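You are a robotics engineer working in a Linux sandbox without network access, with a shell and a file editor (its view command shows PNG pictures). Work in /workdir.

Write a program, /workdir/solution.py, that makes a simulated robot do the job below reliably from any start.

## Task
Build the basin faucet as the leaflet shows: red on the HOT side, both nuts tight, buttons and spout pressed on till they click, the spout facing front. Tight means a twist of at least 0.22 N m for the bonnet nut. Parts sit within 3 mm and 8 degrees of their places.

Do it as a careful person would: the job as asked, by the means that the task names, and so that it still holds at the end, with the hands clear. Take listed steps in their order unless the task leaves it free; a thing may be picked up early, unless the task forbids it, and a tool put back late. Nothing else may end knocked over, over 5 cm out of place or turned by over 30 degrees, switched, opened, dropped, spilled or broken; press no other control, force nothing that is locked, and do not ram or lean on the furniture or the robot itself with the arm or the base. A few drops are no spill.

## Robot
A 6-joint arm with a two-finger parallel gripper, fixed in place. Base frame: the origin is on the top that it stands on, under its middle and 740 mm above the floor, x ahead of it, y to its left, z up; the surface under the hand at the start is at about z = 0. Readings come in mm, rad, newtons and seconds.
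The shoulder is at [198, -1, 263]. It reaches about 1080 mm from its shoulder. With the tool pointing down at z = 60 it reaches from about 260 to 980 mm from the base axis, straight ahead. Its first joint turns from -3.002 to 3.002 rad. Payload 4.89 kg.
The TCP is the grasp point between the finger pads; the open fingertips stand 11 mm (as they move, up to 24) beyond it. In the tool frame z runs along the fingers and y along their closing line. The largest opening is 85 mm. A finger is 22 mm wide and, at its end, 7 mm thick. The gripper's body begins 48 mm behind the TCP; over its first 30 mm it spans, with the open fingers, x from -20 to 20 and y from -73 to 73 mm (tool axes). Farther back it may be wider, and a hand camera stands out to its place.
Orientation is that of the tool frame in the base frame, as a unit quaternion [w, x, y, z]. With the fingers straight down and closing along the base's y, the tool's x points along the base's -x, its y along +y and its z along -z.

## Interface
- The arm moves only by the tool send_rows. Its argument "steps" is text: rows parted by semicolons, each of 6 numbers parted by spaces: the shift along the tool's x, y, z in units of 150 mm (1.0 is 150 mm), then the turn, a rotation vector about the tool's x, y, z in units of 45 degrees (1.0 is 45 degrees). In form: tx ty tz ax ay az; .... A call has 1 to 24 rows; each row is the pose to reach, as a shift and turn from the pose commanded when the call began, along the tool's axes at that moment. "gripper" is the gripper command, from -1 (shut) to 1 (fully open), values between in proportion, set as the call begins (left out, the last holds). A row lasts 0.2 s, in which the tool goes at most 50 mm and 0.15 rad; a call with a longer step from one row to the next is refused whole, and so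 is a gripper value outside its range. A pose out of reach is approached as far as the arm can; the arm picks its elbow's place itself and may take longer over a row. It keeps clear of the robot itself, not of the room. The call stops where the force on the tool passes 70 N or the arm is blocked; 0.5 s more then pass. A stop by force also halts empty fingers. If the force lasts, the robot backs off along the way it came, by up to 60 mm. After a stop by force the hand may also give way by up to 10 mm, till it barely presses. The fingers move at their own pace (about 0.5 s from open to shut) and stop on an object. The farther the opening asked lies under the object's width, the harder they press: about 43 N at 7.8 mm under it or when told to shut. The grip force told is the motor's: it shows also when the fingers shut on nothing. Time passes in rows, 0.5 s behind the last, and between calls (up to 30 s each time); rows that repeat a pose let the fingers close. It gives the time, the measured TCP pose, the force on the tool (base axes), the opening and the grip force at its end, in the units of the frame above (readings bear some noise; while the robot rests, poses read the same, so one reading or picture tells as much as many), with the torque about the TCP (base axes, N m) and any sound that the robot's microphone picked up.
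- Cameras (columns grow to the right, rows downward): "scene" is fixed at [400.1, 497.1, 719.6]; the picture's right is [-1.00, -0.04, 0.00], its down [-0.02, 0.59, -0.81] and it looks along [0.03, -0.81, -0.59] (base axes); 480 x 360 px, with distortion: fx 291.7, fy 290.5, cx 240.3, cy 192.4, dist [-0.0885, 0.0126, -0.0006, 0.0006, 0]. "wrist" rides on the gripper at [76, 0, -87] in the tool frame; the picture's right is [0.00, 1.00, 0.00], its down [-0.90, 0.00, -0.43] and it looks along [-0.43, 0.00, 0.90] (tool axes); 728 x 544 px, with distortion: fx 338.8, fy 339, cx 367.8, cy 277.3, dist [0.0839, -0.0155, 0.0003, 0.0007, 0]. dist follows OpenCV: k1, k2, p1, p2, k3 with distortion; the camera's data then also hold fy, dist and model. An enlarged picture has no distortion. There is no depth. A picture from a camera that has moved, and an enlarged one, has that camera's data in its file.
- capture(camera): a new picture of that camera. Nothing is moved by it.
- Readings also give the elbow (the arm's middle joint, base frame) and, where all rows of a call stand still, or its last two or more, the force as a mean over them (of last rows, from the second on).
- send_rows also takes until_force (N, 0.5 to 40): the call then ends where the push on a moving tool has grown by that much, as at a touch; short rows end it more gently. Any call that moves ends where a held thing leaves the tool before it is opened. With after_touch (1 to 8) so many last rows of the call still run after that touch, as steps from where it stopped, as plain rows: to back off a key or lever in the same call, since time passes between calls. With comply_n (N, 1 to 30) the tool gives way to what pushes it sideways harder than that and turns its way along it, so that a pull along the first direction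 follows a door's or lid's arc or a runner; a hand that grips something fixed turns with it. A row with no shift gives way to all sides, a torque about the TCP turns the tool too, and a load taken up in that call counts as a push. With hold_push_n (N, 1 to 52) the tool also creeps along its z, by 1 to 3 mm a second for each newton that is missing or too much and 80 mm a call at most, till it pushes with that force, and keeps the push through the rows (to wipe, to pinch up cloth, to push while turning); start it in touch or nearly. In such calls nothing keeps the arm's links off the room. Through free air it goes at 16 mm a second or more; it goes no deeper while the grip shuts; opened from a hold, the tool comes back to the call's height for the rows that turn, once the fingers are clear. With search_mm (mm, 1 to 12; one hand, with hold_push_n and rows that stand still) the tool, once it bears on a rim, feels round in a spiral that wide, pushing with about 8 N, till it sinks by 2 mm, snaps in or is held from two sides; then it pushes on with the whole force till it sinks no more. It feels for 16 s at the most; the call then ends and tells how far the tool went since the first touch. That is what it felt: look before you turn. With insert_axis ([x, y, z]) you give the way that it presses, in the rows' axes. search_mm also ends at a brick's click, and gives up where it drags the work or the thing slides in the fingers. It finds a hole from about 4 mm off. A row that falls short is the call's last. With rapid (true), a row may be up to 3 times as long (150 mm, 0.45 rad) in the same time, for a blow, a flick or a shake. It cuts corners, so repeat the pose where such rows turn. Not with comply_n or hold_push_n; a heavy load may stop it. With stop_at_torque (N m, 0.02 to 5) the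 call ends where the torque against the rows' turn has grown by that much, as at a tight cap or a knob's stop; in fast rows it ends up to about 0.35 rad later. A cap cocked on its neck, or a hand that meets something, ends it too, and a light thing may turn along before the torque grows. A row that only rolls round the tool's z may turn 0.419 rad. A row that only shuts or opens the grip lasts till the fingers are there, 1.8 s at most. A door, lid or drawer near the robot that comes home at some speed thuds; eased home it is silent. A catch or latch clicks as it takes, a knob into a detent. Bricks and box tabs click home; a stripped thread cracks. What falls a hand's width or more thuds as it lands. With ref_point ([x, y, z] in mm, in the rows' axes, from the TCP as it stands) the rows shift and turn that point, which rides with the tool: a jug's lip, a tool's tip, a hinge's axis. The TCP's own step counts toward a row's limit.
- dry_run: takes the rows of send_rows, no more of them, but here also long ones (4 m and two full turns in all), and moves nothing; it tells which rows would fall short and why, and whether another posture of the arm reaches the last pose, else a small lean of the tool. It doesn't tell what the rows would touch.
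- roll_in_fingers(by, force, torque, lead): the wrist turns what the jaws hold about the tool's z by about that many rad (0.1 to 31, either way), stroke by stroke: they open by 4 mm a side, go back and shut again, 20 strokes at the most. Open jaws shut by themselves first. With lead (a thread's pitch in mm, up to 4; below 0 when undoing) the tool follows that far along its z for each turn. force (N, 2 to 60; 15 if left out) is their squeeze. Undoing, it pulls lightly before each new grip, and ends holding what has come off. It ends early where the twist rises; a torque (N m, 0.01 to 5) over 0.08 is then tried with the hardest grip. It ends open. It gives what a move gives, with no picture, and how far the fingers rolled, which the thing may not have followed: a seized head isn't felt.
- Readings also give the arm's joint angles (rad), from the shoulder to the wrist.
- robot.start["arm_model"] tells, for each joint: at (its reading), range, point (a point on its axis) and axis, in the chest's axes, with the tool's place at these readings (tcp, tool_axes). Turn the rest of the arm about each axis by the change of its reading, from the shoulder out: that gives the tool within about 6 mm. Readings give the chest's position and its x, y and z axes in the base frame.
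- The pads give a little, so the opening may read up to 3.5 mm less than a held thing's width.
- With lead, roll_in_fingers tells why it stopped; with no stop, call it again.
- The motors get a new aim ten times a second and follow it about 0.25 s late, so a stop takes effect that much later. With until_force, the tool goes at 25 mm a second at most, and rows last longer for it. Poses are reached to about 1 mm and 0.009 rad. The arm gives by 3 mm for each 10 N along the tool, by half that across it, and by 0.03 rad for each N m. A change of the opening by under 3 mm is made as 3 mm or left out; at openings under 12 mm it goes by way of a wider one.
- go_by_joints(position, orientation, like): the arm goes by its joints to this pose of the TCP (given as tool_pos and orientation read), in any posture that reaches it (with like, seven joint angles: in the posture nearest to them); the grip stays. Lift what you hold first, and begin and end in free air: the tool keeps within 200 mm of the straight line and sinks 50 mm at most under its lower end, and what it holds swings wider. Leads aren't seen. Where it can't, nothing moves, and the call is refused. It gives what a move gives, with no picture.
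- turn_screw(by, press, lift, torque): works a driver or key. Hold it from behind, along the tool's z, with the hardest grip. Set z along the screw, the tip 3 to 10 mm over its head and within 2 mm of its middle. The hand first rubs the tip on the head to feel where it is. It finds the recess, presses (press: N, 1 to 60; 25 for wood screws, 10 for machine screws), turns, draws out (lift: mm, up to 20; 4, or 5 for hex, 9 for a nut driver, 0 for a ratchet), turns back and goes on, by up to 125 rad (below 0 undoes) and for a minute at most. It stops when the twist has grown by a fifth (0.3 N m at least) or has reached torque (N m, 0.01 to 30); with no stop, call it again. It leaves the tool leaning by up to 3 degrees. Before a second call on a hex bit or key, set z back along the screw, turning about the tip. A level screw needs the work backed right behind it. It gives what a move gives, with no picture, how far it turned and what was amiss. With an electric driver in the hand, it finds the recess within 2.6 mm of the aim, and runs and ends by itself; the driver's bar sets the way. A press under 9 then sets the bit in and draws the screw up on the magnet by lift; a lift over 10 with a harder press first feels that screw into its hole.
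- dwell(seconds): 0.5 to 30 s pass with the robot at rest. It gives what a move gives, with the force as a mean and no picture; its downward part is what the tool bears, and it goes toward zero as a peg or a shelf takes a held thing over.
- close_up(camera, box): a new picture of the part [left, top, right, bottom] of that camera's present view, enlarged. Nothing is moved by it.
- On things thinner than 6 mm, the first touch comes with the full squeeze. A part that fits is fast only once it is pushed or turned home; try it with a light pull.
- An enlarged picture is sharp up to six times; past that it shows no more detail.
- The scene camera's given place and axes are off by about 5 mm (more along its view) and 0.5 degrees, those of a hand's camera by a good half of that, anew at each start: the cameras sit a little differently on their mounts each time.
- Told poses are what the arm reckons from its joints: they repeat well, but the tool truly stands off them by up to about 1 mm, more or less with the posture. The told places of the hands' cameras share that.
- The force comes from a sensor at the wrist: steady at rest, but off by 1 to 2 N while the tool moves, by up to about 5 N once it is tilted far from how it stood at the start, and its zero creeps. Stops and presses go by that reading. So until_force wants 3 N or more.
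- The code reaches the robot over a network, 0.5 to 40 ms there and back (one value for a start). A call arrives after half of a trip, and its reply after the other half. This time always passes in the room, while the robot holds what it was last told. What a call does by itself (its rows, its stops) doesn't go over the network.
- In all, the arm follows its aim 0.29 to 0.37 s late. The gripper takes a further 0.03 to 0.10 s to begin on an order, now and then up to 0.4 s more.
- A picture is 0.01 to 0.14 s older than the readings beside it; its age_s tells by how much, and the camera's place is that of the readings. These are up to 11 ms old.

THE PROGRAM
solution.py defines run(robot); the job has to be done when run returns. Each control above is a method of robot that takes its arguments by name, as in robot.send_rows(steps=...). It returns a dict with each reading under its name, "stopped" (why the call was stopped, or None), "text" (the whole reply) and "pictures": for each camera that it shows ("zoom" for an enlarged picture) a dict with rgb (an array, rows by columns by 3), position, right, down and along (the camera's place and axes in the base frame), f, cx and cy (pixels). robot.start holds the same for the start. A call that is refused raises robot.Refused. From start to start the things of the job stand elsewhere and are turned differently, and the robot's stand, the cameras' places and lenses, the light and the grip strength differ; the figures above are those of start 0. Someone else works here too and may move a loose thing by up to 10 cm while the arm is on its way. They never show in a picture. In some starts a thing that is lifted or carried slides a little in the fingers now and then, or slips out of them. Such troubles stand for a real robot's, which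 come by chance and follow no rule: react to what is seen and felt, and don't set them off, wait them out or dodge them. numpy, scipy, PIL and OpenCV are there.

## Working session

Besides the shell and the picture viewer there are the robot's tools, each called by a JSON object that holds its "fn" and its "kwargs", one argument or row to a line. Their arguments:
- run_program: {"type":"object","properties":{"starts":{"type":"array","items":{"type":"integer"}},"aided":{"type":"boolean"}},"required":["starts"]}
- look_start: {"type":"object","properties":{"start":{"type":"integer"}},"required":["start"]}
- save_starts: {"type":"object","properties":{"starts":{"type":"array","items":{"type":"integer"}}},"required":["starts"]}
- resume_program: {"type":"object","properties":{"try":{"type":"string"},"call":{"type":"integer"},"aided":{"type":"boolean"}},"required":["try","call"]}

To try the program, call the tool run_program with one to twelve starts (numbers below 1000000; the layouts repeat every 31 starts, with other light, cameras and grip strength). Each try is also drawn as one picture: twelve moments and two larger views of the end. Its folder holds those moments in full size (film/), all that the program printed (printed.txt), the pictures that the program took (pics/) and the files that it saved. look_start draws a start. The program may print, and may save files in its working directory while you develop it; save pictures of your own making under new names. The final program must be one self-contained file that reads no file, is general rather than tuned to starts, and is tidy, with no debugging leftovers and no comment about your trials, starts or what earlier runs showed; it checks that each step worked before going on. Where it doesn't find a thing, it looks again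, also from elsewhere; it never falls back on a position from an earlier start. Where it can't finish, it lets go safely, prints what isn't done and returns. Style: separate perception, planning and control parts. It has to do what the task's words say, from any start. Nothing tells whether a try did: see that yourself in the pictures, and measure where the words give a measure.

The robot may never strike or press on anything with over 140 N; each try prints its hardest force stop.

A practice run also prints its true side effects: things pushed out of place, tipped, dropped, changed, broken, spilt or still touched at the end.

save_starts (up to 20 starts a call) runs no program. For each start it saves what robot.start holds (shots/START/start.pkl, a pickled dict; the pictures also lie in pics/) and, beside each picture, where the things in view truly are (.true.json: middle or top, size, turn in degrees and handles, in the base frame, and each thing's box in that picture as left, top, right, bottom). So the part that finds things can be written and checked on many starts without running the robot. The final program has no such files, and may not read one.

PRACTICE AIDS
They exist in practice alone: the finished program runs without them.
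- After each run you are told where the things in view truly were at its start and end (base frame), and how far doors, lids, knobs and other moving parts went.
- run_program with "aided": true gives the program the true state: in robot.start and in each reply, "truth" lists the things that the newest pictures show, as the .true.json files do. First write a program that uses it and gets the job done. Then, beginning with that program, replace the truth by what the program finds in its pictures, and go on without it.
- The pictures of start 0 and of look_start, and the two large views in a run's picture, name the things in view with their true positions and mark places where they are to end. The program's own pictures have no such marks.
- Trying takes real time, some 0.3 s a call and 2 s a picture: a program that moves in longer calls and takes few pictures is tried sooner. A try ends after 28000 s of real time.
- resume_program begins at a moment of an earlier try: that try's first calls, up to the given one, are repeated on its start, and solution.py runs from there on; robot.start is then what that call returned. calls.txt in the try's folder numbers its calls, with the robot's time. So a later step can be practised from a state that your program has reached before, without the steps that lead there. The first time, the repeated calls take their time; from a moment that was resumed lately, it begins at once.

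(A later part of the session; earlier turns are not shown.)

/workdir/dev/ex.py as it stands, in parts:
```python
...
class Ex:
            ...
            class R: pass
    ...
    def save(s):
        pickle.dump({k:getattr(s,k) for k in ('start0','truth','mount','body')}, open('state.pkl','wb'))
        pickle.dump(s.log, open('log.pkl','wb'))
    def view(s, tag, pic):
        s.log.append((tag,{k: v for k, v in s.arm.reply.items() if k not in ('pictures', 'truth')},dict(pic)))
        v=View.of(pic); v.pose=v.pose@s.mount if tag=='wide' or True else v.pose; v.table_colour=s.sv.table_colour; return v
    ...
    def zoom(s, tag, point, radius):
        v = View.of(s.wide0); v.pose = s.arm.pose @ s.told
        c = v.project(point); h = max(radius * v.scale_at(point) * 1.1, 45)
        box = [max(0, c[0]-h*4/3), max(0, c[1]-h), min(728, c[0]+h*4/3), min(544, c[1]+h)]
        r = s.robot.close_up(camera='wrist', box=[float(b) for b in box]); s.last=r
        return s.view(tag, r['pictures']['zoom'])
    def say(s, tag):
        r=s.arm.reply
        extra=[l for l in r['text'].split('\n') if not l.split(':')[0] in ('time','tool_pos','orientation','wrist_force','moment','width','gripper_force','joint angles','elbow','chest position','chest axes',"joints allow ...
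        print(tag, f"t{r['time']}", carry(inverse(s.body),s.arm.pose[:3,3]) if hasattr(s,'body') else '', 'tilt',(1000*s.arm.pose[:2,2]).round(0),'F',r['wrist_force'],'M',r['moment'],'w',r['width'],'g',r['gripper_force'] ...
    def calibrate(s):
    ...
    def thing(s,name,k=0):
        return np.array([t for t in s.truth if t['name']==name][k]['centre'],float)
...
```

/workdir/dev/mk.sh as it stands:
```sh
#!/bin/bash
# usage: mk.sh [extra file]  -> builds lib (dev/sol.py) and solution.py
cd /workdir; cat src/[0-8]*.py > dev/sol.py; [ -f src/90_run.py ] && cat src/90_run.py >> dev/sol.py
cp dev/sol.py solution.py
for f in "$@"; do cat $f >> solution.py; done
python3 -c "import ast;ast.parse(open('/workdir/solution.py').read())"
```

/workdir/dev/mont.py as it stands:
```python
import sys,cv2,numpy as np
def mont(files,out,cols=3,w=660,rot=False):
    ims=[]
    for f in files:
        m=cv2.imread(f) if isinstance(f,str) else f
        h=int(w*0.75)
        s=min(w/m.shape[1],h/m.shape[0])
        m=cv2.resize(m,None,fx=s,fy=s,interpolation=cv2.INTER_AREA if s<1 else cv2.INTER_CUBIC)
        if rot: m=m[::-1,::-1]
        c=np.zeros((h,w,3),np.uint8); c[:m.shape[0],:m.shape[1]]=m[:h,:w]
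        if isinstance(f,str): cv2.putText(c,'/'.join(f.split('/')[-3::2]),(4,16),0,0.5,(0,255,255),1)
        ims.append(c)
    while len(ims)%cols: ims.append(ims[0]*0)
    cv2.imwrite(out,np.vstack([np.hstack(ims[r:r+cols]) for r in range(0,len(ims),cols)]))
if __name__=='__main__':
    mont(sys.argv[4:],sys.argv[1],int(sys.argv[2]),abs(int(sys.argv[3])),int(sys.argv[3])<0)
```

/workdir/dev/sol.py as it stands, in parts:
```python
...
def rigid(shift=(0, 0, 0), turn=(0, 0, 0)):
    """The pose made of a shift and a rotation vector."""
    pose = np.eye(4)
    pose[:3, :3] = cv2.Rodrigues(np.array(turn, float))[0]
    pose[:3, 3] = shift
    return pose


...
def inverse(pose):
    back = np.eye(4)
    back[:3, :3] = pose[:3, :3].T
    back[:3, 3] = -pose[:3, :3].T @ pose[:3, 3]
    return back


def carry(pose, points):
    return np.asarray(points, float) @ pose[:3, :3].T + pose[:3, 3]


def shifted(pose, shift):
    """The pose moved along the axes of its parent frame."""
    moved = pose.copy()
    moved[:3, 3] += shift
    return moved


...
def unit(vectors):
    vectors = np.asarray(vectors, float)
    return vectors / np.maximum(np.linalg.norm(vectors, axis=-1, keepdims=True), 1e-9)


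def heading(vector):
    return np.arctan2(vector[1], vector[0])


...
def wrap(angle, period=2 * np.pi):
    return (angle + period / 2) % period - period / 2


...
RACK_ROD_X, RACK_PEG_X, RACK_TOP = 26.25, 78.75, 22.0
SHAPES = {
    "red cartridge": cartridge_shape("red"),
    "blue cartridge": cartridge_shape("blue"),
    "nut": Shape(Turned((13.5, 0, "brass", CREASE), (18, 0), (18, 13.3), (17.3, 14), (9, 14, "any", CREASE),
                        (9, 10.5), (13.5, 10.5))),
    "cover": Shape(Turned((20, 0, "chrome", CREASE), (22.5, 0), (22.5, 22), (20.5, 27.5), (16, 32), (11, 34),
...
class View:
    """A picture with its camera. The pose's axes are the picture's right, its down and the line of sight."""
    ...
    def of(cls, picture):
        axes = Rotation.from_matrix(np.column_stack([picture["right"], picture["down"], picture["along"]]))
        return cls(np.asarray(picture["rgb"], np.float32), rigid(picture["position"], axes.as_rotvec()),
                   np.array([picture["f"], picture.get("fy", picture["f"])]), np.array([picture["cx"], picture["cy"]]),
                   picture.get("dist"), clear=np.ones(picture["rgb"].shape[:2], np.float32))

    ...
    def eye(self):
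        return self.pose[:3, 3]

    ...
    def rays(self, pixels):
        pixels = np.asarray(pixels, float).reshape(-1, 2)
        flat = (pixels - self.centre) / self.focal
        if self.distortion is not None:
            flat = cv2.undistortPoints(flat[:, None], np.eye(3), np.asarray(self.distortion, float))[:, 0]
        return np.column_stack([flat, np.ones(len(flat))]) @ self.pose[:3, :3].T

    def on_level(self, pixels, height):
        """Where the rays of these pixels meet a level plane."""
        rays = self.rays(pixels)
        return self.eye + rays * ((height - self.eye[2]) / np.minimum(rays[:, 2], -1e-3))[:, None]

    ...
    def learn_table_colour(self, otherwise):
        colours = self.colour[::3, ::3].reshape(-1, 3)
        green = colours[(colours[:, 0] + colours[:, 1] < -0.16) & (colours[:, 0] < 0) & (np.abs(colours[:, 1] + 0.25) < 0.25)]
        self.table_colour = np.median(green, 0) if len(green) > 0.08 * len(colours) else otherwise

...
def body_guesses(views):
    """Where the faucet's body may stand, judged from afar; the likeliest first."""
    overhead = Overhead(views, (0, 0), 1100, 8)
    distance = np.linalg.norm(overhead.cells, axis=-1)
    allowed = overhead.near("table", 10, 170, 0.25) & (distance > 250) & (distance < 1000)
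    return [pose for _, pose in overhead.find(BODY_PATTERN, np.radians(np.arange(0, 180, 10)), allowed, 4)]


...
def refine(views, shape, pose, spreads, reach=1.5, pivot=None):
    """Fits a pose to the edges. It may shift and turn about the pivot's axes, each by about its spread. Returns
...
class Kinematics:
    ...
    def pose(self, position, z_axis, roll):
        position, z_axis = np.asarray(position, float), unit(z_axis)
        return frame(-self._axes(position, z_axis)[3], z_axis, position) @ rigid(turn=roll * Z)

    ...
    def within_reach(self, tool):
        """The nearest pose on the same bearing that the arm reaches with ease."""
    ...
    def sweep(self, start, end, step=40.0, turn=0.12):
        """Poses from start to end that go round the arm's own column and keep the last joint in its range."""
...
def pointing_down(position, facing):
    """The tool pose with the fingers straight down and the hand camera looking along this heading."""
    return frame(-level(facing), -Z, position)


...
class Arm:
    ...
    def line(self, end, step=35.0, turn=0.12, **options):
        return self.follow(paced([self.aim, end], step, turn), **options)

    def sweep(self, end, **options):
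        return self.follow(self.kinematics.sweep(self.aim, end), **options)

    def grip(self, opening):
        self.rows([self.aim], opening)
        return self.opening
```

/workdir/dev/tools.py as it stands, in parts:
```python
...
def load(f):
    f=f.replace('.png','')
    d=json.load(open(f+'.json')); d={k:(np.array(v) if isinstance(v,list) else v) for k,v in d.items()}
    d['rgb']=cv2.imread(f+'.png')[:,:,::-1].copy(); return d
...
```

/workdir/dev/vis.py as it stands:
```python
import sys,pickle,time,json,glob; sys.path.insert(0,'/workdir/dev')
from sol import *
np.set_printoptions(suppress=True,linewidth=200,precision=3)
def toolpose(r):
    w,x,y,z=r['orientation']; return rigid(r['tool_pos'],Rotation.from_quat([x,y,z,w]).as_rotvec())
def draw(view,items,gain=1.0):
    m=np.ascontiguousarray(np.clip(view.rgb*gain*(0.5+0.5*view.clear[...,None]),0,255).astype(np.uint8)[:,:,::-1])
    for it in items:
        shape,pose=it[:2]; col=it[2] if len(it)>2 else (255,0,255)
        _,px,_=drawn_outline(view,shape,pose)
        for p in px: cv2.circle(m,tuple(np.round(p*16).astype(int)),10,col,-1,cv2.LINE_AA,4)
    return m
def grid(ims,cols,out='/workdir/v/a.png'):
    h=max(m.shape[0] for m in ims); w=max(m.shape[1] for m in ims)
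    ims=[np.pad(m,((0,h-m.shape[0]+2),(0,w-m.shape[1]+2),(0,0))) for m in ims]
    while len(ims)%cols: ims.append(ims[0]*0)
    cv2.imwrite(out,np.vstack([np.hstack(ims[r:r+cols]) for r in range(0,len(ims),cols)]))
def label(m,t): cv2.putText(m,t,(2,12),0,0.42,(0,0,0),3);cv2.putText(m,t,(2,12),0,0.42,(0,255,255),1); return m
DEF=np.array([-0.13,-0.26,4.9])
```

```bash
cd /workdir && cat > /tmp/s.py <<'E'
import sys; sys.path.insert(0,'/workdir/dev')
from vis import *
out={}
img=np.full((1000,1400,3),255,np.uint8); img2=np.full((1000,1000,3),255,np.uint8)
for s in range(31):
    st=pickle.load(open(f'shots/{s}/start.pkl','rb'))
    sv=View.of(st['pictures']['scene']); sv.learn_table_colour(DEF)
    g=body_guesses([sv])[0]
    th={}
    for f in glob.glob(f'shots/{s}/pics/*.true.json'):
        for t in json.load(open(f))['things']: th[(t['name'],tuple(t['centre']))]=t
    th=list(th.values())
    lf=[t for t in th if t['name']=='leaflet']
    if lf and carry(inverse(g),lf[0]['centre'])[1]<0: g=g@rigid(turn=np.pi*Z)
    out[s]=(g,th)
    P=np.array([carry(inverse(g),t['centre']) for t in th if t['name'] not in('leaflet','valve rack')])
    rk=[t for t in th if t['name']=='swan spout']
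    print(s,len(th),g[:2,3].round(),round(np.degrees(wrap(heading(g[:3,1])-heading(g[:3,3])))),'x',P[:,0].min().round(),P[:,0].max().round(),'y',P[:,1].min().round(),P[:,1].max().round(),'leaf',[carry(inverse(g),t['centre'])[:2].round() for t in lf],'spout',[carry(inverse(g),t['centre'])[:2].round() for t in rk], st['tool_pos'])
pickle.dump(out,open('dev/layouts.pkl','wb'))
E
python3 /tmp/s.py | sed 's/array//g'
```

```text
0 13 [ 564. -268.] 115 x -276.0 308.0 y -201.0 193.0 leaf [] spout [([242., -53.])] [190.3, -529.0, 352.8]
1 14 [ 500. -204.] -68 x -420.0 371.0 y -140.0 164.0 leaf [([-20., 344.])] spout [([-94., 162.])] [237.6, -598.9, 336.2]
2 14 [ 556. -252.] -76 x -353.0 333.0 y -135.0 163.0 leaf [([ 11., 347.])] spout [([-223.,   93.])] [458.0, -224.8, 343.9]
3 13 [ 556. -260.] -75 x -295.0 318.0 y -190.0 276.0 leaf [] spout [([-189.,   53.])] [469.9, 98.9, 357.7]
4 14 [ 548. -252.] -75 x -288.0 350.0 y -189.0 246.0 leaf [([-87., 334.])] spout [([-197.,   91.])] [423.6, -287.3, 290.0]
5 13 [ 444. -252.] -70 x -475.0 290.0 y -154.0 341.0 leaf [] spout [([-161.,  111.])] [142.1, -445.8, 382.7]
6 12 [ 564. -252.] 114 x -370.0 415.0 y -158.0 97.0 leaf [] spout [([  92., -158.])] [571.0, -51.4, 293.4]
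7 15 [ 548. -148.] -75 x -333.0 295.0 y -162.0 291.0 leaf [([ 22., 356.])] spout [([-111.,  160.])] [561.7, -169.3, 355.4]
8 15 [ 452. -252.] -71 x -489.0 309.0 y -172.0 191.0 leaf [([-140.,  320.])] spout [([-227.,   92.])] [497.5, -367.9, 385.9]
9 15 [ 556. -252.] -66 x -284.0 276.0 y -186.0 199.0 leaf [([-26., 355.])] spout [([-175.,  144.])] [504.1, -326.1, 296.6]
10 11 [ 556. -236.] 113 x -304.0 360.0 y -274.0 145.0 leaf [] spout [([ 148., -117.])] [583.3, -62.6, 378.7]
11 13 [ 564. -260.] -65 x -322.0 180.0 y -120.0 173.0 leaf [([ 91., 351.])] spout [([-227.,  114.])] [455.2, -395.2, 368.8]
12 15 [ 580. -196.] 69 x -347.0 352.0 y -166.0 209.0 leaf [([-24., 329.])] spout [([-243.,  131.])] [616.8, -145.4, 315.6]
13 13 [ 340. -252.] -63 x -261.0 270.0 y -189.0 242.0 leaf [] spout [([-173.,  127.])] [481.5, -1.7, 337.6]
14 15 [ 444. -260.] -60 x -515.0 413.0 y -164.0 176.0 leaf [([-87., 321.])] spout [([-86., 137.])] [456.6, -212.2, 304.6]
15 13 [ 452. -268.] 121 x -408.0 461.0 y -136.0 152.0 leaf [] spout [([ 221., -136.])] [461.3, 13.7, 386.6]
16 14 [252. 548.] -65 x -315.0 351.0 y -229.0 197.0 leaf [([ 34., 320.])] spout [([-257.,  130.])] [319.8, 474.5, 346.0]
17 14 [ 556. -244.] -66 x -340.0 302.0 y -196.0 234.0 leaf [([-67., 335.])] spout [([-170.,  138.])] [368.6, -344.8, 375.9]
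18 15 [ 580. -204.] 59 x -450.0 320.0 y -165.0 200.0 leaf [([-48., 296.])] spout [([-271.,   41.])] [599.1, 183.7, 342.8]
19 13 [ 452. -268.] 121 x -350.0 314.0 y -188.0 159.0 leaf [] spout [([ 242., -102.])] [103.1, -463.6, 288.5]
20 10 [ 444. -260.] 120 x -306.0 353.0 y -170.0 134.0 leaf [] spout [([ 225., -134.])] [608.8, 3.7, 380.7]
21 11 [ 556. -268.] 116 x -279.0 370.0 y -259.0 151.0 leaf [] spout [([ 243., -120.])] [534.1, -38.7, 377.0]
22 13 [ 548. -260.] -65 x -269.0 304.0 y -178.0 177.0 leaf [([-25., 351.])] spout [([-181.,  142.])] [259.0, -454.3, 312.7]
23 11 [ 444. -260.] 120 x -267.0 466.0 y -161.0 187.0 leaf [] spout [([ 123., -161.])] [504.1, -42.9, 377.3]
24 13 [ 548. -252.] -75 x -311.0 317.0 y -193.0 278.0 leaf [] spout [([-284.,   74.])] [596.1, 100.9, 365.7]
25 13 [324.  28.] -55 x -322.0 210.0 y -187.0 218.0 leaf [([-28., 347.])] spout [([-235.,  116.])] [610.6, -54.0, 307.7]
26 13 [ 548. -260.] -65 x -364.0 236.0 y -188.0 134.0 leaf [([ 65., 343.])] spout [([-200.,   90.])] [493.2, -291.2, 346.5]
27 15 [ 572. -196.] 69 x -318.0 333.0 y -179.0 195.0 leaf [([ 50., 333.])] spout [([-67., 146.])] [553.1, 242.0, 305.7]
28 13 [356. -20.] -37 x -493.0 216.0 y -126.0 172.0 leaf [([ 29., 313.])] spout [([-196.,  144.])] [521.9, -332.4, 313.4]
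29 12 [ 444. -252.] -70 x -323.0 292.0 y -162.0 196.0 leaf [] spout [([-300.,  106.])] [543.6, 114.0, 321.0]
30 13 [ 548. -252.] -75 x -325.0 295.0 y -142.0 317.0 leaf [] spout [([-263.,  123.])] [597.7, 217.0, 288.6]
```

```bash
cd /workdir && cat > dev/e6.py <<'E'
def run(robot):
    e=Ex(robot); arm=e.arm; kin=e.kin; e.calibrate(); body=e.body
    back=heading(body[:3,1]); truth={(t['name'],tuple(t['centre'])):t for t in e.truth}
    for x, y in ((-250, -170), (-250, 130), (250, 130), (250, -170)):
        arm.sweep(kin.within_reach(pointing_down(carry(body, [x,y,360]), back)))
        r=robot.capture(camera='wrist'); e.view('survey',r['pictures']['wrist']); print(arm.reply['text'].count('reach'),arm.reply['stopped'])
        for t in r.get('truth',[]): truth.setdefault((t['name'],tuple(t['centre'])),t)
    e.truth=list(truth.values())
    if np.linalg.norm(e.thing('lift rod')-[725,-292,63])>3:
        seen=set()
        for t in e.truth:
            if t['name']=='leaflet' or (t['name'] in seen and t['tilt']<10): continue
            seen.add(t['name']); p=np.array(t['centre'])
            arm.sweep(kin.within_reach(pointing_down([p[0],p[1],240],back))); e.zoom(('part',t),p,max(t['size'])/2+15)
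        e.save(); return
    rk=[t for t in e.truth if t['name']=='valve rack'][0]; R=rigid([*rk['centre'][:2],0],np.radians(rk['yaw'])*Z)
    rod=R@rigid([RACK_ROD_X,0,4]); sh=SHAPES['rod']; vs=[]
    for df in (0.9,-0.9,0):
        f=heading(R[:3,0])+df
        arm.sweep(pointing_down(rod[:3,3]+230*Z,f),opening=35); vs.append(e.zoom('rod',carry(rod,sh.middle),55))
    for reach in (5,2):
        q,rod=refine(vs,sh,rod,(2,2,1,0.05,0.05,0.001),reach,pivot=rod); print('rod',q,(inverse(R)@rod)[:3,2:].T)
    g=rod@rigid([0,0,120])@pointing_down([0,0,0],0)
    arm.line(g@rigid([0,0,-50])); arm.line(g,step=15,until_force=8); e.say('down'); e.zoom('down',carry(rod,[0,0,80]),40)
    arm.grip(0); e.say('grip'); held=inverse(arm.pose)@rod
    arm.line(shifted(arm.aim,25*rod[:3,2]),step=10); e.say('lift'); arm.line(shifted(arm.aim,90*Z)); e.say('up')
    goal=body@rigid([0,18,0],-np.pi/2*Z+np.pi*Z)
    def at(z): return shifted(goal,z*Z)@inverse(held)
    arm.sweep(shifted(at(150),-60*body[:3,1]))
    v=e.zoom('held',carry(arm.pose@held,[0,0,70]),45)
    q,p2=refine([v],sh,arm.pose@held,(0.7,0.7,0.5,0.02,0.02,0.001),2,pivot=arm.pose); h2=inverse(arm.pose)@p2; print(q,held[:3,2:].T,h2[:3,2:].T); held=h2
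    arm.sweep(at(100)); arm.line(at(64)); e.say('over'); e.zoom('over',carry(goal,[0,0,60]),15)
    arm.line(at(0),step=5,until_force=4); e.say('on'); print((arm.pose@held)[2,3]); e.zoom('on',carry(goal,[0,0,60]),25)
    arm.grip(35); arm.line(shifted(arm.aim,70*Z)); e.zoom('after',carry(goal,[0,0,100]),60)
    print([t for t in e.last['truth'] if t['name']=='lift rod'])
    e.save()
E
dev/mk.sh dev/ex.py dev/e6.py
```

```text
(no output)
```

{"fn": "run_program", "kwargs": {
  "starts": [7,26,10,12,18,25],
  "aided": true
}}

```text
start 7: the program ran to its end; ended at 75 s after 46 calls; force stops 0; side effects: none; picture: runs/015_start7/film.png
truly, at the start (base frame, mm): valve cartridge middle [813.0, -169.0, 37.0], turned -164.0 degrees; trim cover middle [518.0, -86.0, 17.0], turned 45.0 degrees; cross handle middle [253.0, -316.0, 9.0], turned -171.0 degrees; valve cartridge middle [835.0, -439.0, 37.0], turned -3.0 degrees; trim cover middle [343.0, -266.0, 17.0], turned 129.0 degrees; cross handle middle [278.0, -141.0, 9.0], turned -83.0 degrees; spout seal middle [881.0, 14.0, 5.0], turned 174.0 degrees; lift rod middle [725.0, -292.0, 63.0], turned 156.0 degrees; bonnet nut middle [689.0, -26.0, 7.0], turned -7.0 degrees; index button middle [420.0, -276.0, 8.0], turned 106.0 degrees; bonnet nut middle [731.0, -109.0, 7.0], turned -131.0 degrees; index button middle [478.0, -250.0, 8.0], turned -161.0 degrees; swan spout middle [659.0, -308.0, 98.0], turned -24.0 degrees; valve rack middle [749.0, -302.0, 22.0], turned 156.0 degrees; leaflet middle [526.0, -504.0, 133.0], turned 179.0 degrees
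truly, at the end (base frame, mm): valve cartridge middle [813.0, -169.0, 37.0], turned -164.0 degrees; trim cover middle [518.0, -86.0, 17.0], turned 45.0 degrees; cross handle middle [253.0, -316.0, 9.0], turned -171.0 degrees; valve cartridge middle [835.0, -439.0, 37.0], turned -3.0 degrees; trim cover middle [343.0, -266.0, 17.0], turned 129.0 degrees; cross handle middle [278.0, -141.0, 9.0], turned -83.0 degrees; lift rod middle [548.0, -181.0, 87.0], turned -91.0 degrees; bonnet nut middle [689.0, -26.0, 7.0], turned -7.0 degrees; index button middle [420.0, -276.0, 8.0], turned 106.0 degrees; bonnet nut middle [731.0, -109.0, 7.0], turned -131.0 degrees; index button middle [478.0, -250.0, 8.0], turned -161.0 degrees; swan spout middle [659.0, -308.0, 98.0], turned -24.0 degrees; valve rack middle [749.0, -302.0, 22.0], turned 156.0 degrees; leaflet middle [526.0, -504.0, 133.0], turned 179.0 degrees
calib 0.12842100147833618 [ 0.33 -0.39  0.75] [-0.09  6.44  7.62] [ 549.3  -159.88    0.02] [   0.23    1.14 3141.03]
0 None
0 None
0 None
0 None
rod 0.6280832290649414 [[ 0.03  0.01  1.  ]
 [25.52  0.45  5.46]]
rod 0.6556962728500366 [[ 0.03  0.01  1.  ]
 [25.54  0.48  6.18]]
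down t61.2 [-172.96  131.91  125.71] tilt [26. -3.] F [-0.2, 0.4, 0.2] M [-0.07, -0.03, 0.02] w 35.2 g 0.0 
grip t62.2 [-172.96  131.92  126.51] tilt [26. -3.] F [0.3, 0.4, 0.1] M [-0.08, 0.03, 0.0] w 12.8 g 31.1 mean force: [0.09, 0.54, 0.12]
lift t63.4 [-172.35  131.13  150.91] tilt [26. -3.] F [-0.2, 0.1, -0.9] M [0.0, -0.03, 0.0] w 12.8 g 30.7 
up t64.6 [-172.34  131.3   241.51] tilt [26. -3.] F [-0.3, 0.2, -0.5] M [-0.02, -0.08, -0.01] w 12.8 g 30.9 
0.9478304982185364 [[ -0.     0.    -1.  ]
 [  0.08  -0.21 120.47]] [[  0.01   0.    -1.  ]
 [ -0.01  -0.85 120.59]]
over t70.7 [ -0.09  18.35 184.57] tilt [6. 3.] F [0.5, -0.7, 0.4] M [0.07, 0.08, 0.0] w 12.8 g 30.7 
on t73.0 [ -0.59  18.83 150.27] tilt [6. 3.] F [0.6, 0.2, -0.3] M [-0.08, 0.08, 0.01] w 12.8 g 30.4 stopped in row 9: the force on the tool changed by as much as was asked; the commanded pose now lies on the row's line, as far along as the tool got
29.71208477739684
[{'name': 'lift rod', 'centre': [548.0, -181.0, 87.0], 'size': [13.0, 13.0, 118.0], 'yaw': -91.0, 'tilt': 4, 'foot_top_z': [27.0, 146.0]}]

start 26: the program ran to its end; ended at 61 s after 42 calls; force stops 0; side effects: none; picture: runs/015_start26/film.png
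truly, at the start (base frame, mm): valve cartridge middle [912.0, -116.0, 37.0], turned -160.0 degrees; trim cover middle [549.0, -394.0, 17.0], turned 168.0 degrees; cross handle middle [482.0, -106.0, 9.0], turned -156.0 degrees; valve cartridge middle [736.0, -267.0, 14.0], turned 75.0 degrees; trim cover middle [312.0, -393.0, 17.0], turned -52.0 degrees; cross handle middle [356.0, -246.0, 9.0], turned 106.0 degrees; spout seal middle [626.0, -90.0, 5.0], turned 37.0 degrees; lift rod middle [805.0, -313.0, 63.0], turned 176.0 degrees; bonnet nut middle [680.0, -72.0, 7.0], turned -172.0 degrees; bonnet nut middle [749.0, -137.0, 7.0], turned -174.0 degrees; index button middle [353.0, -315.0, 8.0], turned -52.0 degrees; swan spout middle [748.0, -350.0, 98.0], turned -5.0 degrees; leaflet middle [483.0, -603.0, 133.0], turned 178.0 degrees
truly, at the end (base frame, mm): valve cartridge middle [912.0, -116.0, 37.0], turned -160.0 degrees; trim cover middle [549.0, -394.0, 17.0], turned 168.0 degrees; cross handle middle [482.0, -106.0, 9.0], turned -156.0 degrees; valve cartridge middle [736.0, -267.0, 14.0], turned 75.0 degrees; trim cover middle [312.0, -393.0, 17.0], turned -52.0 degrees; cross handle middle [356.0, -246.0, 9.0], turned 106.0 degrees; spout seal middle [626.0, -90.0, 5.0], turned 37.0 degrees; lift rod middle [805.0, -313.0, 63.0], turned 176.0 degrees; bonnet nut middle [680.0, -72.0, 7.0], turned -172.0 degrees; bonnet nut middle [749.0, -137.0, 7.0], turned -174.0 degrees; swan spout middle [748.0, -350.0, 98.0], turned -5.0 degrees; valve rack middle [831.0, -314.0, 22.0], turned 176.0 degrees
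calib 0.1369151123452858 [-0.87 -3.1  -6.39] [-4.16 -3.99  7.74] [ 548.67 -259.69   -0.08] [   0.87    1.   3137.96]
0 None
0 None
0 None
0 None

start 10: the program ran to its end; ended at 58 s after 40 calls; force stops 0; side effects: none; picture: runs/015_start10/film.png
truly, at the start (base frame, mm): valve cartridge middle [871.0, -124.0, 37.0], turned 95.0 degrees; trim cover middle [507.0, -422.0, 17.0], turned 76.0 degrees; valve cartridge middle [756.0, -91.0, 37.0], turned -156.0 degrees; trim cover middle [252.0, -297.0, 17.0], turned 20.0 degrees; cross handle middle [360.0, -232.0, 9.0], turned -8.0 degrees; spout seal middle [916.0, -510.0, 5.0], turned -126.0 degrees; lift rod middle [766.0, -326.0, 63.0], turned 166.0 degrees; bonnet nut middle [655.0, -131.0, 7.0], turned -148.0 degrees; bonnet nut middle [832.0, -210.0, 7.0], turned 177.0 degrees; index button middle [421.0, -410.0, 8.0], turned -128.0 degrees; swan spout middle [704.0, -353.0, 98.0], turned -14.0 degrees
truly, at the end (base frame, mm): valve cartridge middle [871.0, -124.0, 37.0], turned 95.0 degrees; trim cover middle [507.0, -422.0, 17.0], turned 76.0 degrees; valve cartridge middle [756.0, -91.0, 37.0], turned -156.0 degrees; trim cover middle [252.0, -297.0, 17.0], turned 20.0 degrees; cross handle middle [360.0, -232.0, 9.0], turned -8.0 degrees; spout seal middle [916.0, -510.0, 5.0], turned -126.0 degrees; lift rod middle [766.0, -326.0, 63.0], turned 166.0 degrees; bonnet nut middle [655.0, -131.0, 7.0], turned -148.0 degrees; bonnet nut middle [832.0, -210.0, 7.0], turned 177.0 degrees; index button middle [421.0, -410.0, 8.0], turned -128.0 degrees; swan spout middle [704.0, -353.0, 98.0], turned -14.0 degrees; valve rack middle [792.0, -332.0, 22.0], turned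 166.0 degrees
calib 0.14711076914183446 [-0.67 -2.54 -3.15] [-1.29 -3.21  7.29] [ 550.28 -260.97   -0.04] [   0.7     1.71 3136.92]
0 None
0 None
0 None
0 None

start 12: the program ran to its end; ended at 59 s after 40 calls; force stops 0; side effects: none; picture: runs/015_start12/film.png
truly, at the start (base frame, mm): valve cartridge middle [449.0, 187.0, 37.0], turned 103.0 degrees; trim cover middle [850.0, -292.0, 17.0], turned -129.0 degrees; cross handle middle [746.0, -340.0, 9.0], turned 32.0 degrees; valve cartridge middle [652.0, -50.0, 37.0], turned 82.0 degrees; trim cover middle [694.0, -165.0, 17.0], turned 86.0 degrees; cross handle middle [833.0, -442.0, 9.0], turned -27.0 degrees; spout seal middle [458.0, -306.0, 5.0], turned 171.0 degrees; lift rod middle [410.0, 57.0, 63.0], turned -35.0 degrees; bonnet nut middle [402.0, -94.0, 7.0], turned -23.0 degrees; index button middle [726.0, -261.0, 8.0], turned 88.0 degrees; bonnet nut middle [270.0, -152.0, 7.0], turned -44.0 degrees; index button middle [797.0, -213.0, 8.0], turned -136.0 degrees; swan spout middle [478.0, 60.0, 98.0], turned 145.0 degrees; leaflet middle [773.0, 72.0, 133.0], turned -48.0 degrees; valve rack middle [388.0, 71.0, 22.0], turned -35.0 degrees
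truly, at the end (base frame, mm): valve cartridge middle [449.0, 187.0, 37.0], turned 103.0 degrees; trim cover middle [850.0, -292.0, 17.0], turned -129.0 degrees; cross handle middle [746.0, -340.0, 9.0], turned 32.0 degrees; valve cartridge middle [652.0, -50.0, 37.0], turned 82.0 degrees; trim cover middle [694.0, -165.0, 17.0], turned 86.0 degrees; cross handle middle [833.0, -442.0, 9.0], turned -27.0 degrees; spout seal middle [458.0, -306.0, 5.0], turned 171.0 degrees; lift rod middle [410.0, 57.0, 63.0], turned -35.0 degrees; bonnet nut middle [402.0, -94.0, 7.0], turned -23.0 degrees; index button middle [726.0, -261.0, 8.0], turned 88.0 degrees; bonnet nut middle [270.0, -152.0, 7.0], turned -44.0 degrees; index button middle [797.0, -213.0, 8.0], turned -136.0 degrees; swan spout middle [478.0, 60.0, 98.0], turned 145.0 degrees; valve rack middle [388.0, 71.0, 22.0], turned -35.0 degrees; leaflet middle [773.0, 72.0, 133.0], turned -48.0 degrees
calib 0.14211005746414168 [ 1.71  1.49 -2.83] [ 2.17 -2.94 -1.03] [ 572.96 -204.44   -0.05] [   1.38    0.06 -784.62]
0 None
0 None
0 None
0 None

start 18: the program ran to its end; ended at 65 s after 40 calls; force stops 0; side effects: none; picture: runs/015_start18/film.png
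truly, at the start (base frame, mm): valve cartridge middle [430.0, 258.0, 37.0], turned -122.0 degrees; trim cover middle [939.0, -321.0, 17.0], turned 97.0 degrees; cross handle middle [480.0, -286.0, 9.0], turned -107.0 degrees; valve cartridge middle [391.0, -208.0, 37.0], turned 10.0 degrees; trim cover middle [591.0, -474.0, 17.0], turned -16.0 degrees; cross handle middle [632.0, -111.0, 9.0], turned 128.0 degrees; spout seal middle [429.0, -175.0, 5.0], turned 125.0 degrees; lift rod middle [374.0, 56.0, 63.0], turned -60.0 degrees; bonnet nut middle [384.0, -95.0, 7.0], turned -12.0 degrees; index button middle [839.0, -380.0, 8.0], turned -68.0 degrees; bonnet nut middle [328.0, -58.0, 7.0], turned -67.0 degrees; index button middle [715.0, -221.0, 8.0], turned -146.0 degrees; swan spout middle [437.0, 30.0, 98.0], turned 120.0 degrees; leaflet middle [776.0, 23.0, 133.0], turned -38.0 degrees; valve rack middle [360.0, 78.0, 22.0], turned -60.0 degrees
truly, at the end (base frame, mm): valve cartridge middle [430.0, 258.0, 37.0], turned -122.0 degrees; trim cover middle [939.0, -321.0, 17.0], turned 97.0 degrees; cross handle middle [480.0, -286.0, 9.0], turned -107.0 degrees; valve cartridge middle [391.0, -208.0, 37.0], turned 10.0 degrees; trim cover middle [591.0, -474.0, 17.0], turned -16.0 degrees; cross handle middle [632.0, -111.0, 9.0], turned 128.0 degrees; spout seal middle [429.0, -175.0, 5.0], turned 125.0 degrees; lift rod middle [374.0, 56.0, 63.0], turned -60.0 degrees; bonnet nut middle [384.0, -95.0, 7.0], turned -12.0 degrees; index button middle [839.0, -380.0, 8.0], turned -68.0 degrees; bonnet nut middle [328.0, -58.0, 7.0], turned -67.0 degrees; index button middle [715.0, -221.0, 8.0], turned -146.0 degrees; swan spout middle [437.0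, 30.0, 98.0], turned 120.0 degrees; valve rack middle [360.0, 78.0, 22.0], turned -60.0 degrees
calib 0.1757941912087365 [-2.93  1.47  0.31] [-3.44  6.9  -0.03] [ 572.54 -203.2     0.  ] [   1.02    0.57 -780.57]
0 None
0 None
0 None
0 None

start 25: the program ran to its end; ended at 61 s after 40 calls; force stops 0; side effects: none; picture: runs/015_start25/film.png
truly, at the start (base frame, mm): valve cartridge middle [500.0, 179.0, 37.0], turned -123.0 degrees; trim cover middle [305.0, 166.0, 17.0], turned 98.0 degrees; cross handle middle [257.0, -165.0, 9.0], turned -177.0 degrees; valve cartridge middle [669.0, 33.0, 37.0], turned 109.0 degrees; trim cover middle [301.0, -272.0, 17.0], turned -172.0 degrees; cross handle middle [415.0, -74.0, 9.0], turned 127.0 degrees; spout seal middle [699.0, 82.0, 5.0], turned -129.0 degrees; lift rod middle [591.0, 157.0, 63.0], turned -139.0 degrees; bonnet nut middle [337.0, 283.0, 7.0], turned 54.0 degrees; bonnet nut middle [489.0, 255.0, 7.0], turned -70.0 degrees; swan spout middle [579.0, 90.0, 98.0], turned 41.0 degrees; leaflet middle [569.0, -220.0, 133.0], turned -132.0 degrees; valve rack middle [611.0, 175.0, 22.0], turned -139.0 degrees
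truly, at the end (base frame, mm): valve cartridge middle [500.0, 179.0, 37.0], turned -123.0 degrees; trim cover middle [305.0, 166.0, 17.0], turned 98.0 degrees; cross handle middle [257.0, -165.0, 9.0], turned -177.0 degrees; valve cartridge middle [669.0, 33.0, 37.0], turned 109.0 degrees; trim cover middle [301.0, -272.0, 17.0], turned -172.0 degrees; cross handle middle [415.0, -74.0, 9.0], turned 127.0 degrees; spout seal middle [699.0, 82.0, 5.0], turned -129.0 degrees; lift rod middle [591.0, 157.0, 63.0], turned -139.0 degrees; bonnet nut middle [337.0, 283.0, 7.0], turned 54.0 degrees; index button middle [241.0, -301.0, 8.0], turned -110.0 degrees; bonnet nut middle [489.0, 255.0, 7.0], turned -70.0 degrees; index button middle [369.0, -174.0, 8.0], turned 59.0 degrees; swan spout middle [579.0, 90.0, 98.0], turned 41.0 degrees; leaflet middle [569.0, -220.0, 133.0], turned -132.0 degrees
calib 0.1658006912443844 [ 0.84 -0.93 -0.71] [-3.33 -1.6  -3.3 ] [325.56  27.11  -0.02] [    1.25    -2.03 -2356.53]
0 None
0 None
0 None
1 None
```

```bash
cd /workdir; ls -la --time-style=full-iso runs/015*/printed.txt runs/015*/pics/000_scene.png | cut -c30-; d=runs/015_start7; ls $d/pics/*zoom.png | tail -8 > /tmp/f; python3 dev/mont.py v/a.png 4 420 $(cat /tmp/f)
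```

```text
59 1970-01-01 00:00:00.000000000 +0000 runs/015_start10/pics/000_scene.png
46 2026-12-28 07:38:25.607601192 +0000 runs/015_start10/printed.txt
98 1970-01-01 00:00:00.000000000 +0000 runs/015_start12/pics/000_scene.png
46 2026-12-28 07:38:27.135601256 +0000 runs/015_start12/printed.txt
39 1970-01-01 00:00:00.000000000 +0000 runs/015_start18/pics/000_scene.png
45 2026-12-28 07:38:09.627600518 +0000 runs/015_start18/printed.txt
62 1970-01-01 00:00:00.000000000 +0000 runs/015_start25/pics/000_scene.png
45 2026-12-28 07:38:13.835600695 +0000 runs/015_start25/printed.txt
25 1970-01-01 00:00:00.000000000 +0000 runs/015_start26/pics/000_scene.png
45 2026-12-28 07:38:10.607600559 +0000 runs/015_start26/printed.txt
26 1970-01-01 00:00:00.000000000 +0000 runs/015_start7/pics/000_scene.png
62 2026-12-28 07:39:29.863603902 +0000 runs/015_start7/printed.txt
```

View /workdir/v/a.png

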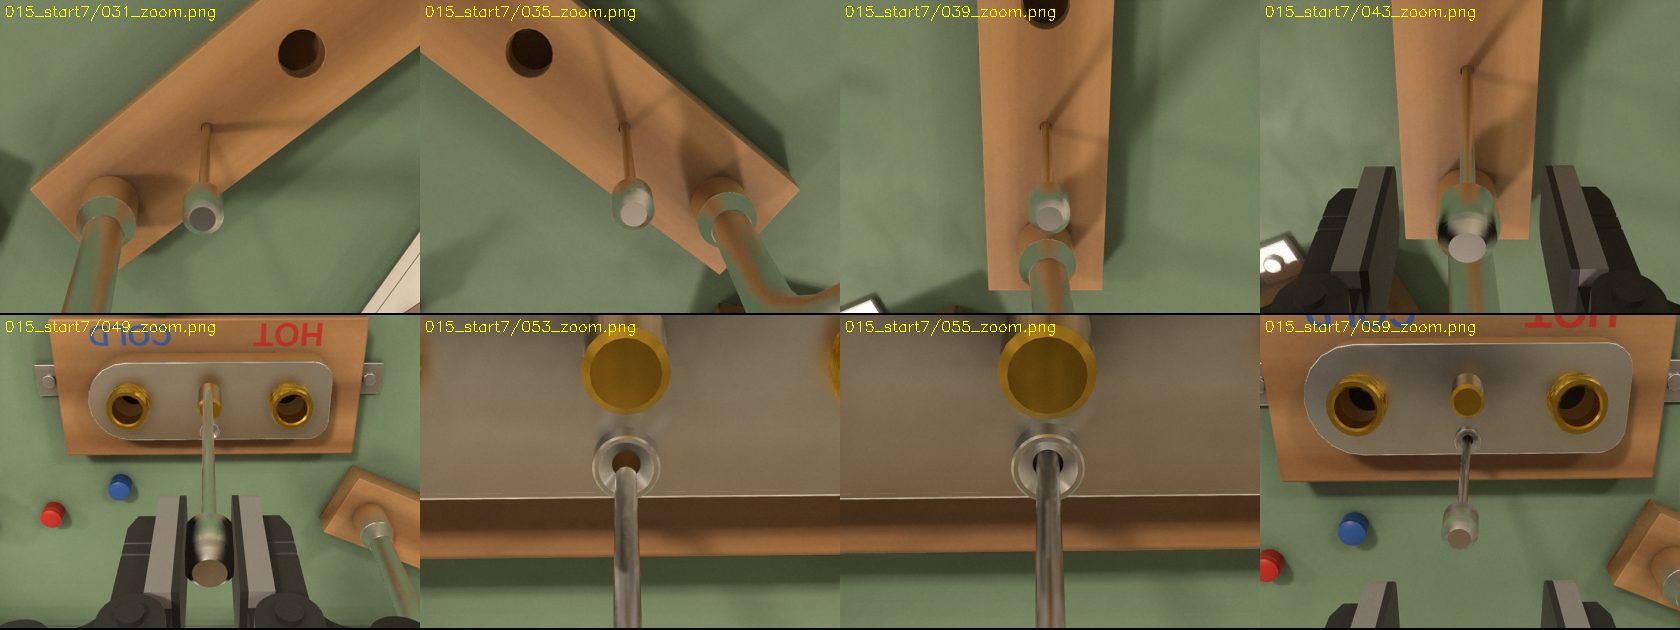

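```bash
cd /workdir && for s in 26 10 18 25; do ls runs/015_start$s/pics/*wrist.png | tail -4; done > /tmp/f; python3 dev/mont.py v/a.png 4 -480 $(cat /tmp/f); cat runs/015_start26/pics/000_wrist.json
```

```text
{"position": [416.7, -291.2, 433.2], "right": [0.0007, 1.0, 0.0017], "down": [0.9038, -0.0014, 0.4279], "along": [0.4279, 0.0012, -0.9038], "f": 338.8, "cx": 367.8, "cy": 277.3, "fy": 339.0, "dist": [0.0839, -0.0155, 0.0003, 0.0007, 0], "model": "radial", "age_s": 0.026}
```

View /workdir/v/a.png

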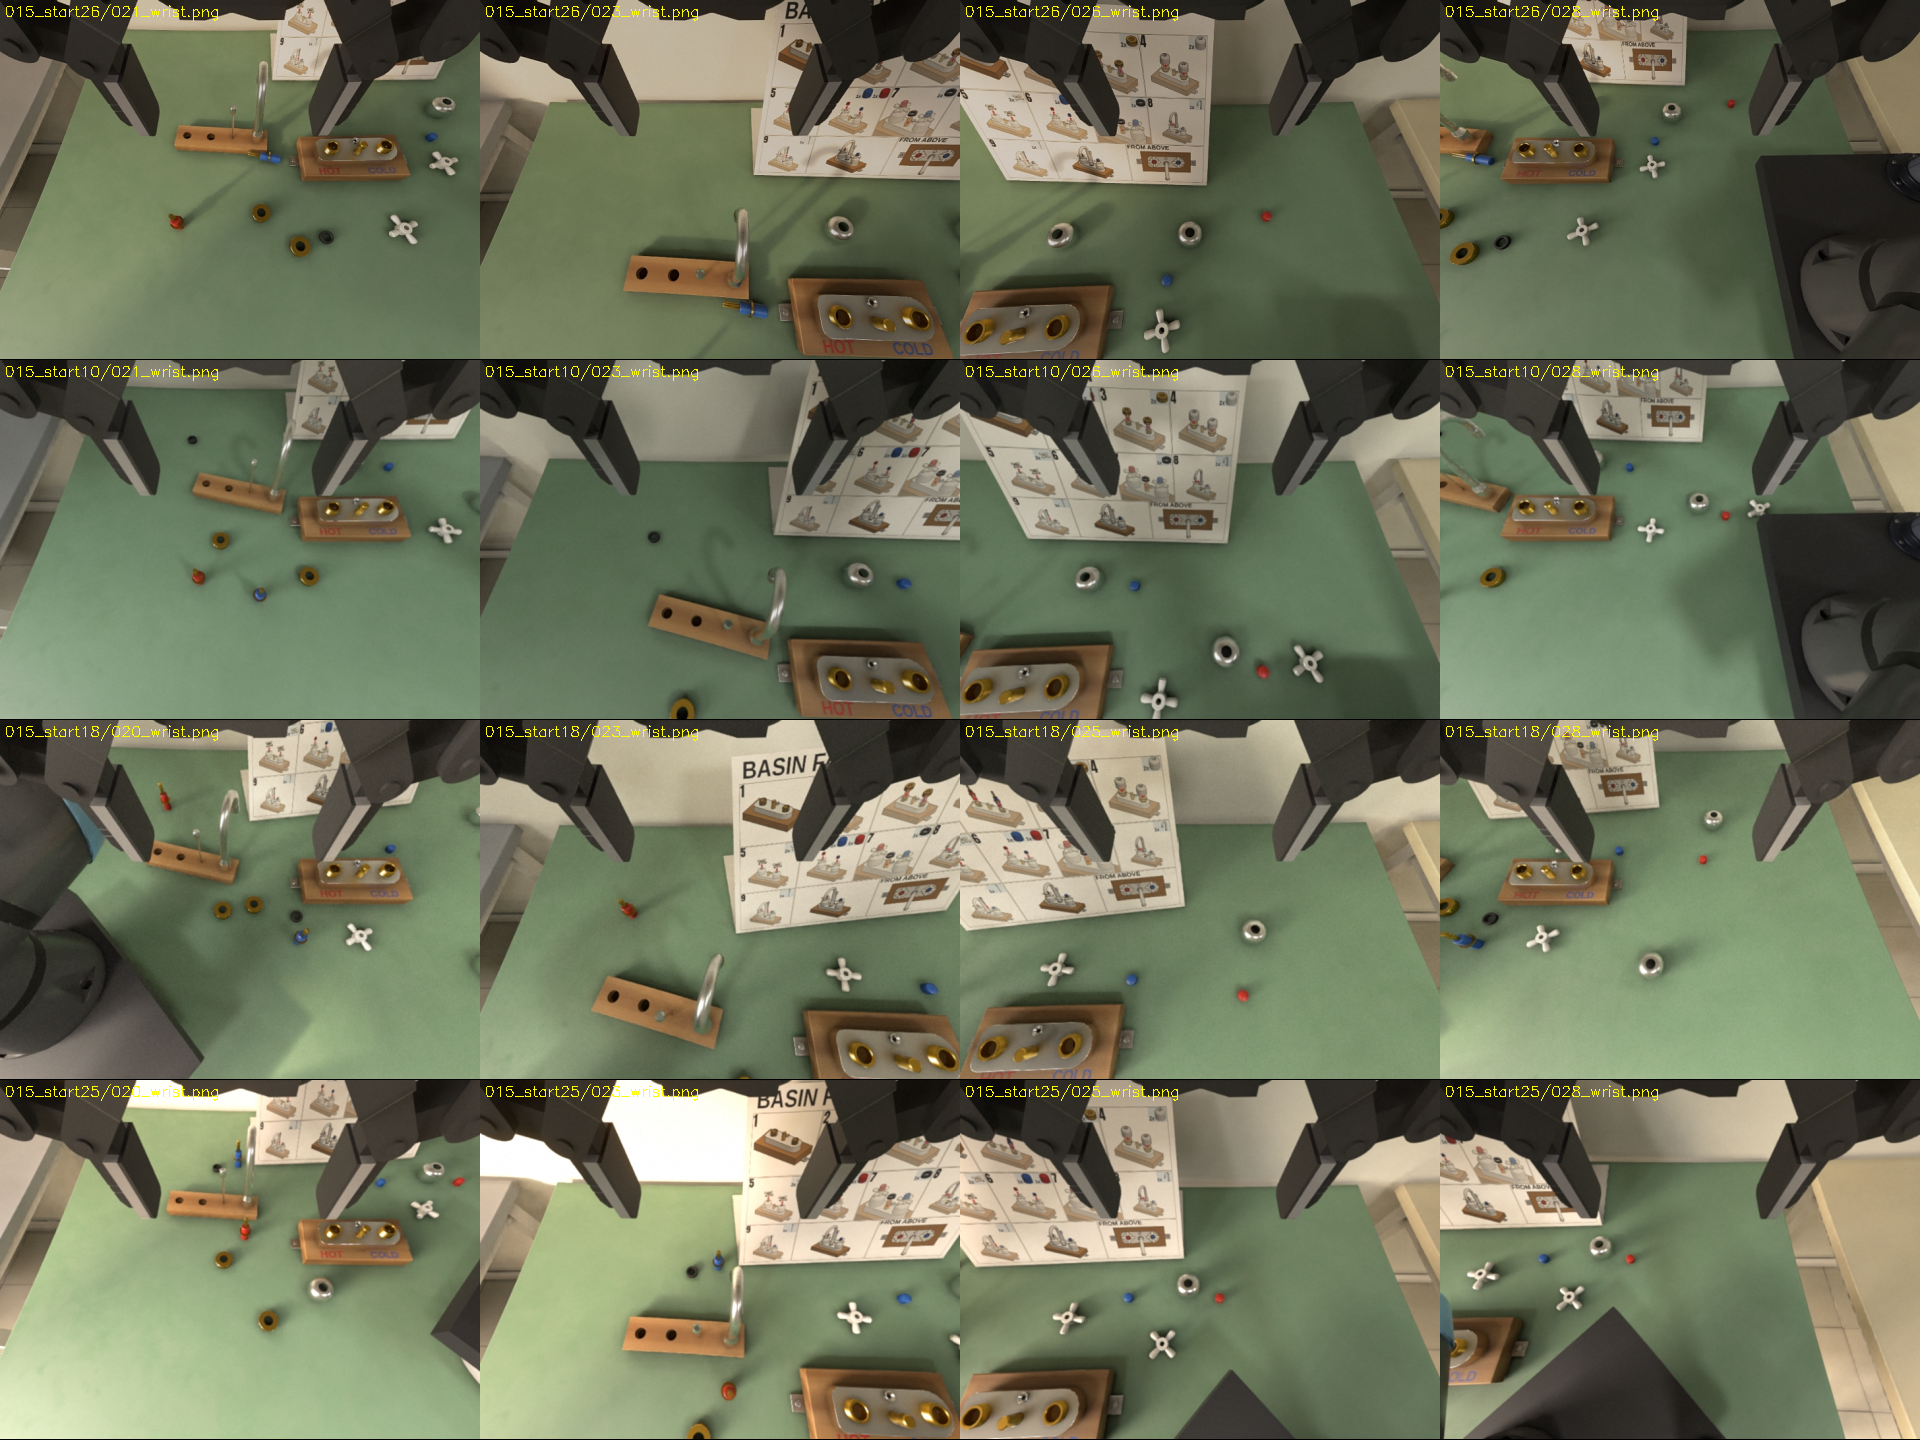

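```bash
cd /workdir && cat > /tmp/p.py <<'E'
import sys; sys.path.insert(0,'/workdir/dev')
from vis import *
def L(run):
    st=pickle.load(open(f'runs/{run}/state.pkl','rb')); log=pickle.load(open(f'runs/{run}/log.pkl','rb')); return st,log
def V(pic,st):
    v=View.of(pic); v.pose=v.pose@st['mount']; v.table_colour=DEF; return v
def tri(obs):
    A=np.zeros((3,3));b=np.zeros(3)
    for v,uv in obs:
        d=unit(v.rays(uv)[0]); M=np.eye(3)-np.outer(d,d); A+=M; b+=M@v.eye
    return np.linalg.solve(A,b)
if __name__=='__main__':
    st,log=L('015_start25'); sv=[V(p,st) for t,r,p in log if t=='survey']
    um=lambda x,y:(727-(x%480)*728/480,543-(y%360)*728/480)
    print('corner',tri([(sv[2],um(1231,1370)),(sv[3],um(1613,1307))]), tri([(sv[0],um(431,1334)),(sv[3],um(1613,1307))]), sv[0].on_level(um(431,1334),30))
    for run,k,uv in (('015_start26',3,(1756,156)),('015_start10',3,(1756,514)),('015_start18',0,(203,1058))):
        st,log=L(run); sv=[V(p,st) for t,r,p in log if t=='survey']
        print([sv[k].on_level(um(*uv),h)[0] for h in (0,20,40)])
    for run,k,uvs in (('015_start26',1,[(520,103),(740,101)]),('015_start26',2,[(1354,103)]),('015_start10',1,[(549,460)]),('015_start18',1,[(562,824)]),('015_start25',1,[(556,1185)]),('015_start25',2,[(1340,1183)])):
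        st,log=L(run); sv=[V(p,st) for t,r,p in log if t=='survey']
        print(run,[carry(inverse(st['body']),sv[k].on_level(um(*uv),0)[0]) for uv in uvs])
    # profiles
    ims=[]
    for run,kinds in (('010_start7',['red cartridge','nut']),('012_start7',['cover','handle']),('013_start7',['red button']),('014_start7',['seal'])):
        st,log=L(run); held=[(r,p) for t,r,p in log if t=='held']
        for kind,(r,p) in zip(kinds,held):
            h={'red cartridge':55.8,'nut':24.7,'cover':26.3,'handle':25.3,'red button':28.6,'seal':26.7}[kind]
            v=V(p,st); T=toolpose(r); pose=T@rigid([0,0,h],np.pi*X)@rigid(turn=(np.pi/4 if kind=='handle' else 0)*Z)
            q,pose=refine([v],SHAPES[kind],pose,(1,1,0.3,0.003,0.003,0.03 if kind=='handle' else 1e-4),1.5)
            ims.append(label(draw(v,[(SHAPES[kind],pose,(255,255,0))],1.3),f'{kind} {q:.2f} {(inverse(T)@pose)[:3,3]}')[:, 60:668])
    grid(ims,3)
E
cp /tmp/p.py dev/p.py; python3 /tmp/p.py
```

```text
corner [ 149.11  -216.072   98.327] [ 133.637 -109.458 -116.469] [[131.22  104.656  30.   ]]
[array([ 114.571, -273.099,    0.   ]), array([ 122.925, -261.315,   20.   ]), array([ 131.279, -249.53 ,   40.   ])]
[array([ 118.43 , -275.536,   -0.   ]), array([ 126.656, -263.662,   20.   ]), array([ 134.882, -251.789,   40.   ])]
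[array([ 134.352, -215.579,    0.   ]), array([ 138.366, -214.982,   20.   ]), array([ 142.38 , -214.385,   40.   ])]
015_start26 [array([-714.119,  459.328,    0.187]), array([-165.139,  472.032,   -0.125])]
015_start26 [array([649.86 , 462.629,  -0.57 ])]
015_start10 [array([-647.929,  462.69 ,   -0.18 ])]
015_start18 [array([-642.977,  472.955,   -0.909])]
015_start25 [array([-648.232,  458.348,   -1.018])]
015_start25 [array([611.847, 474.653,  -0.678])]
```

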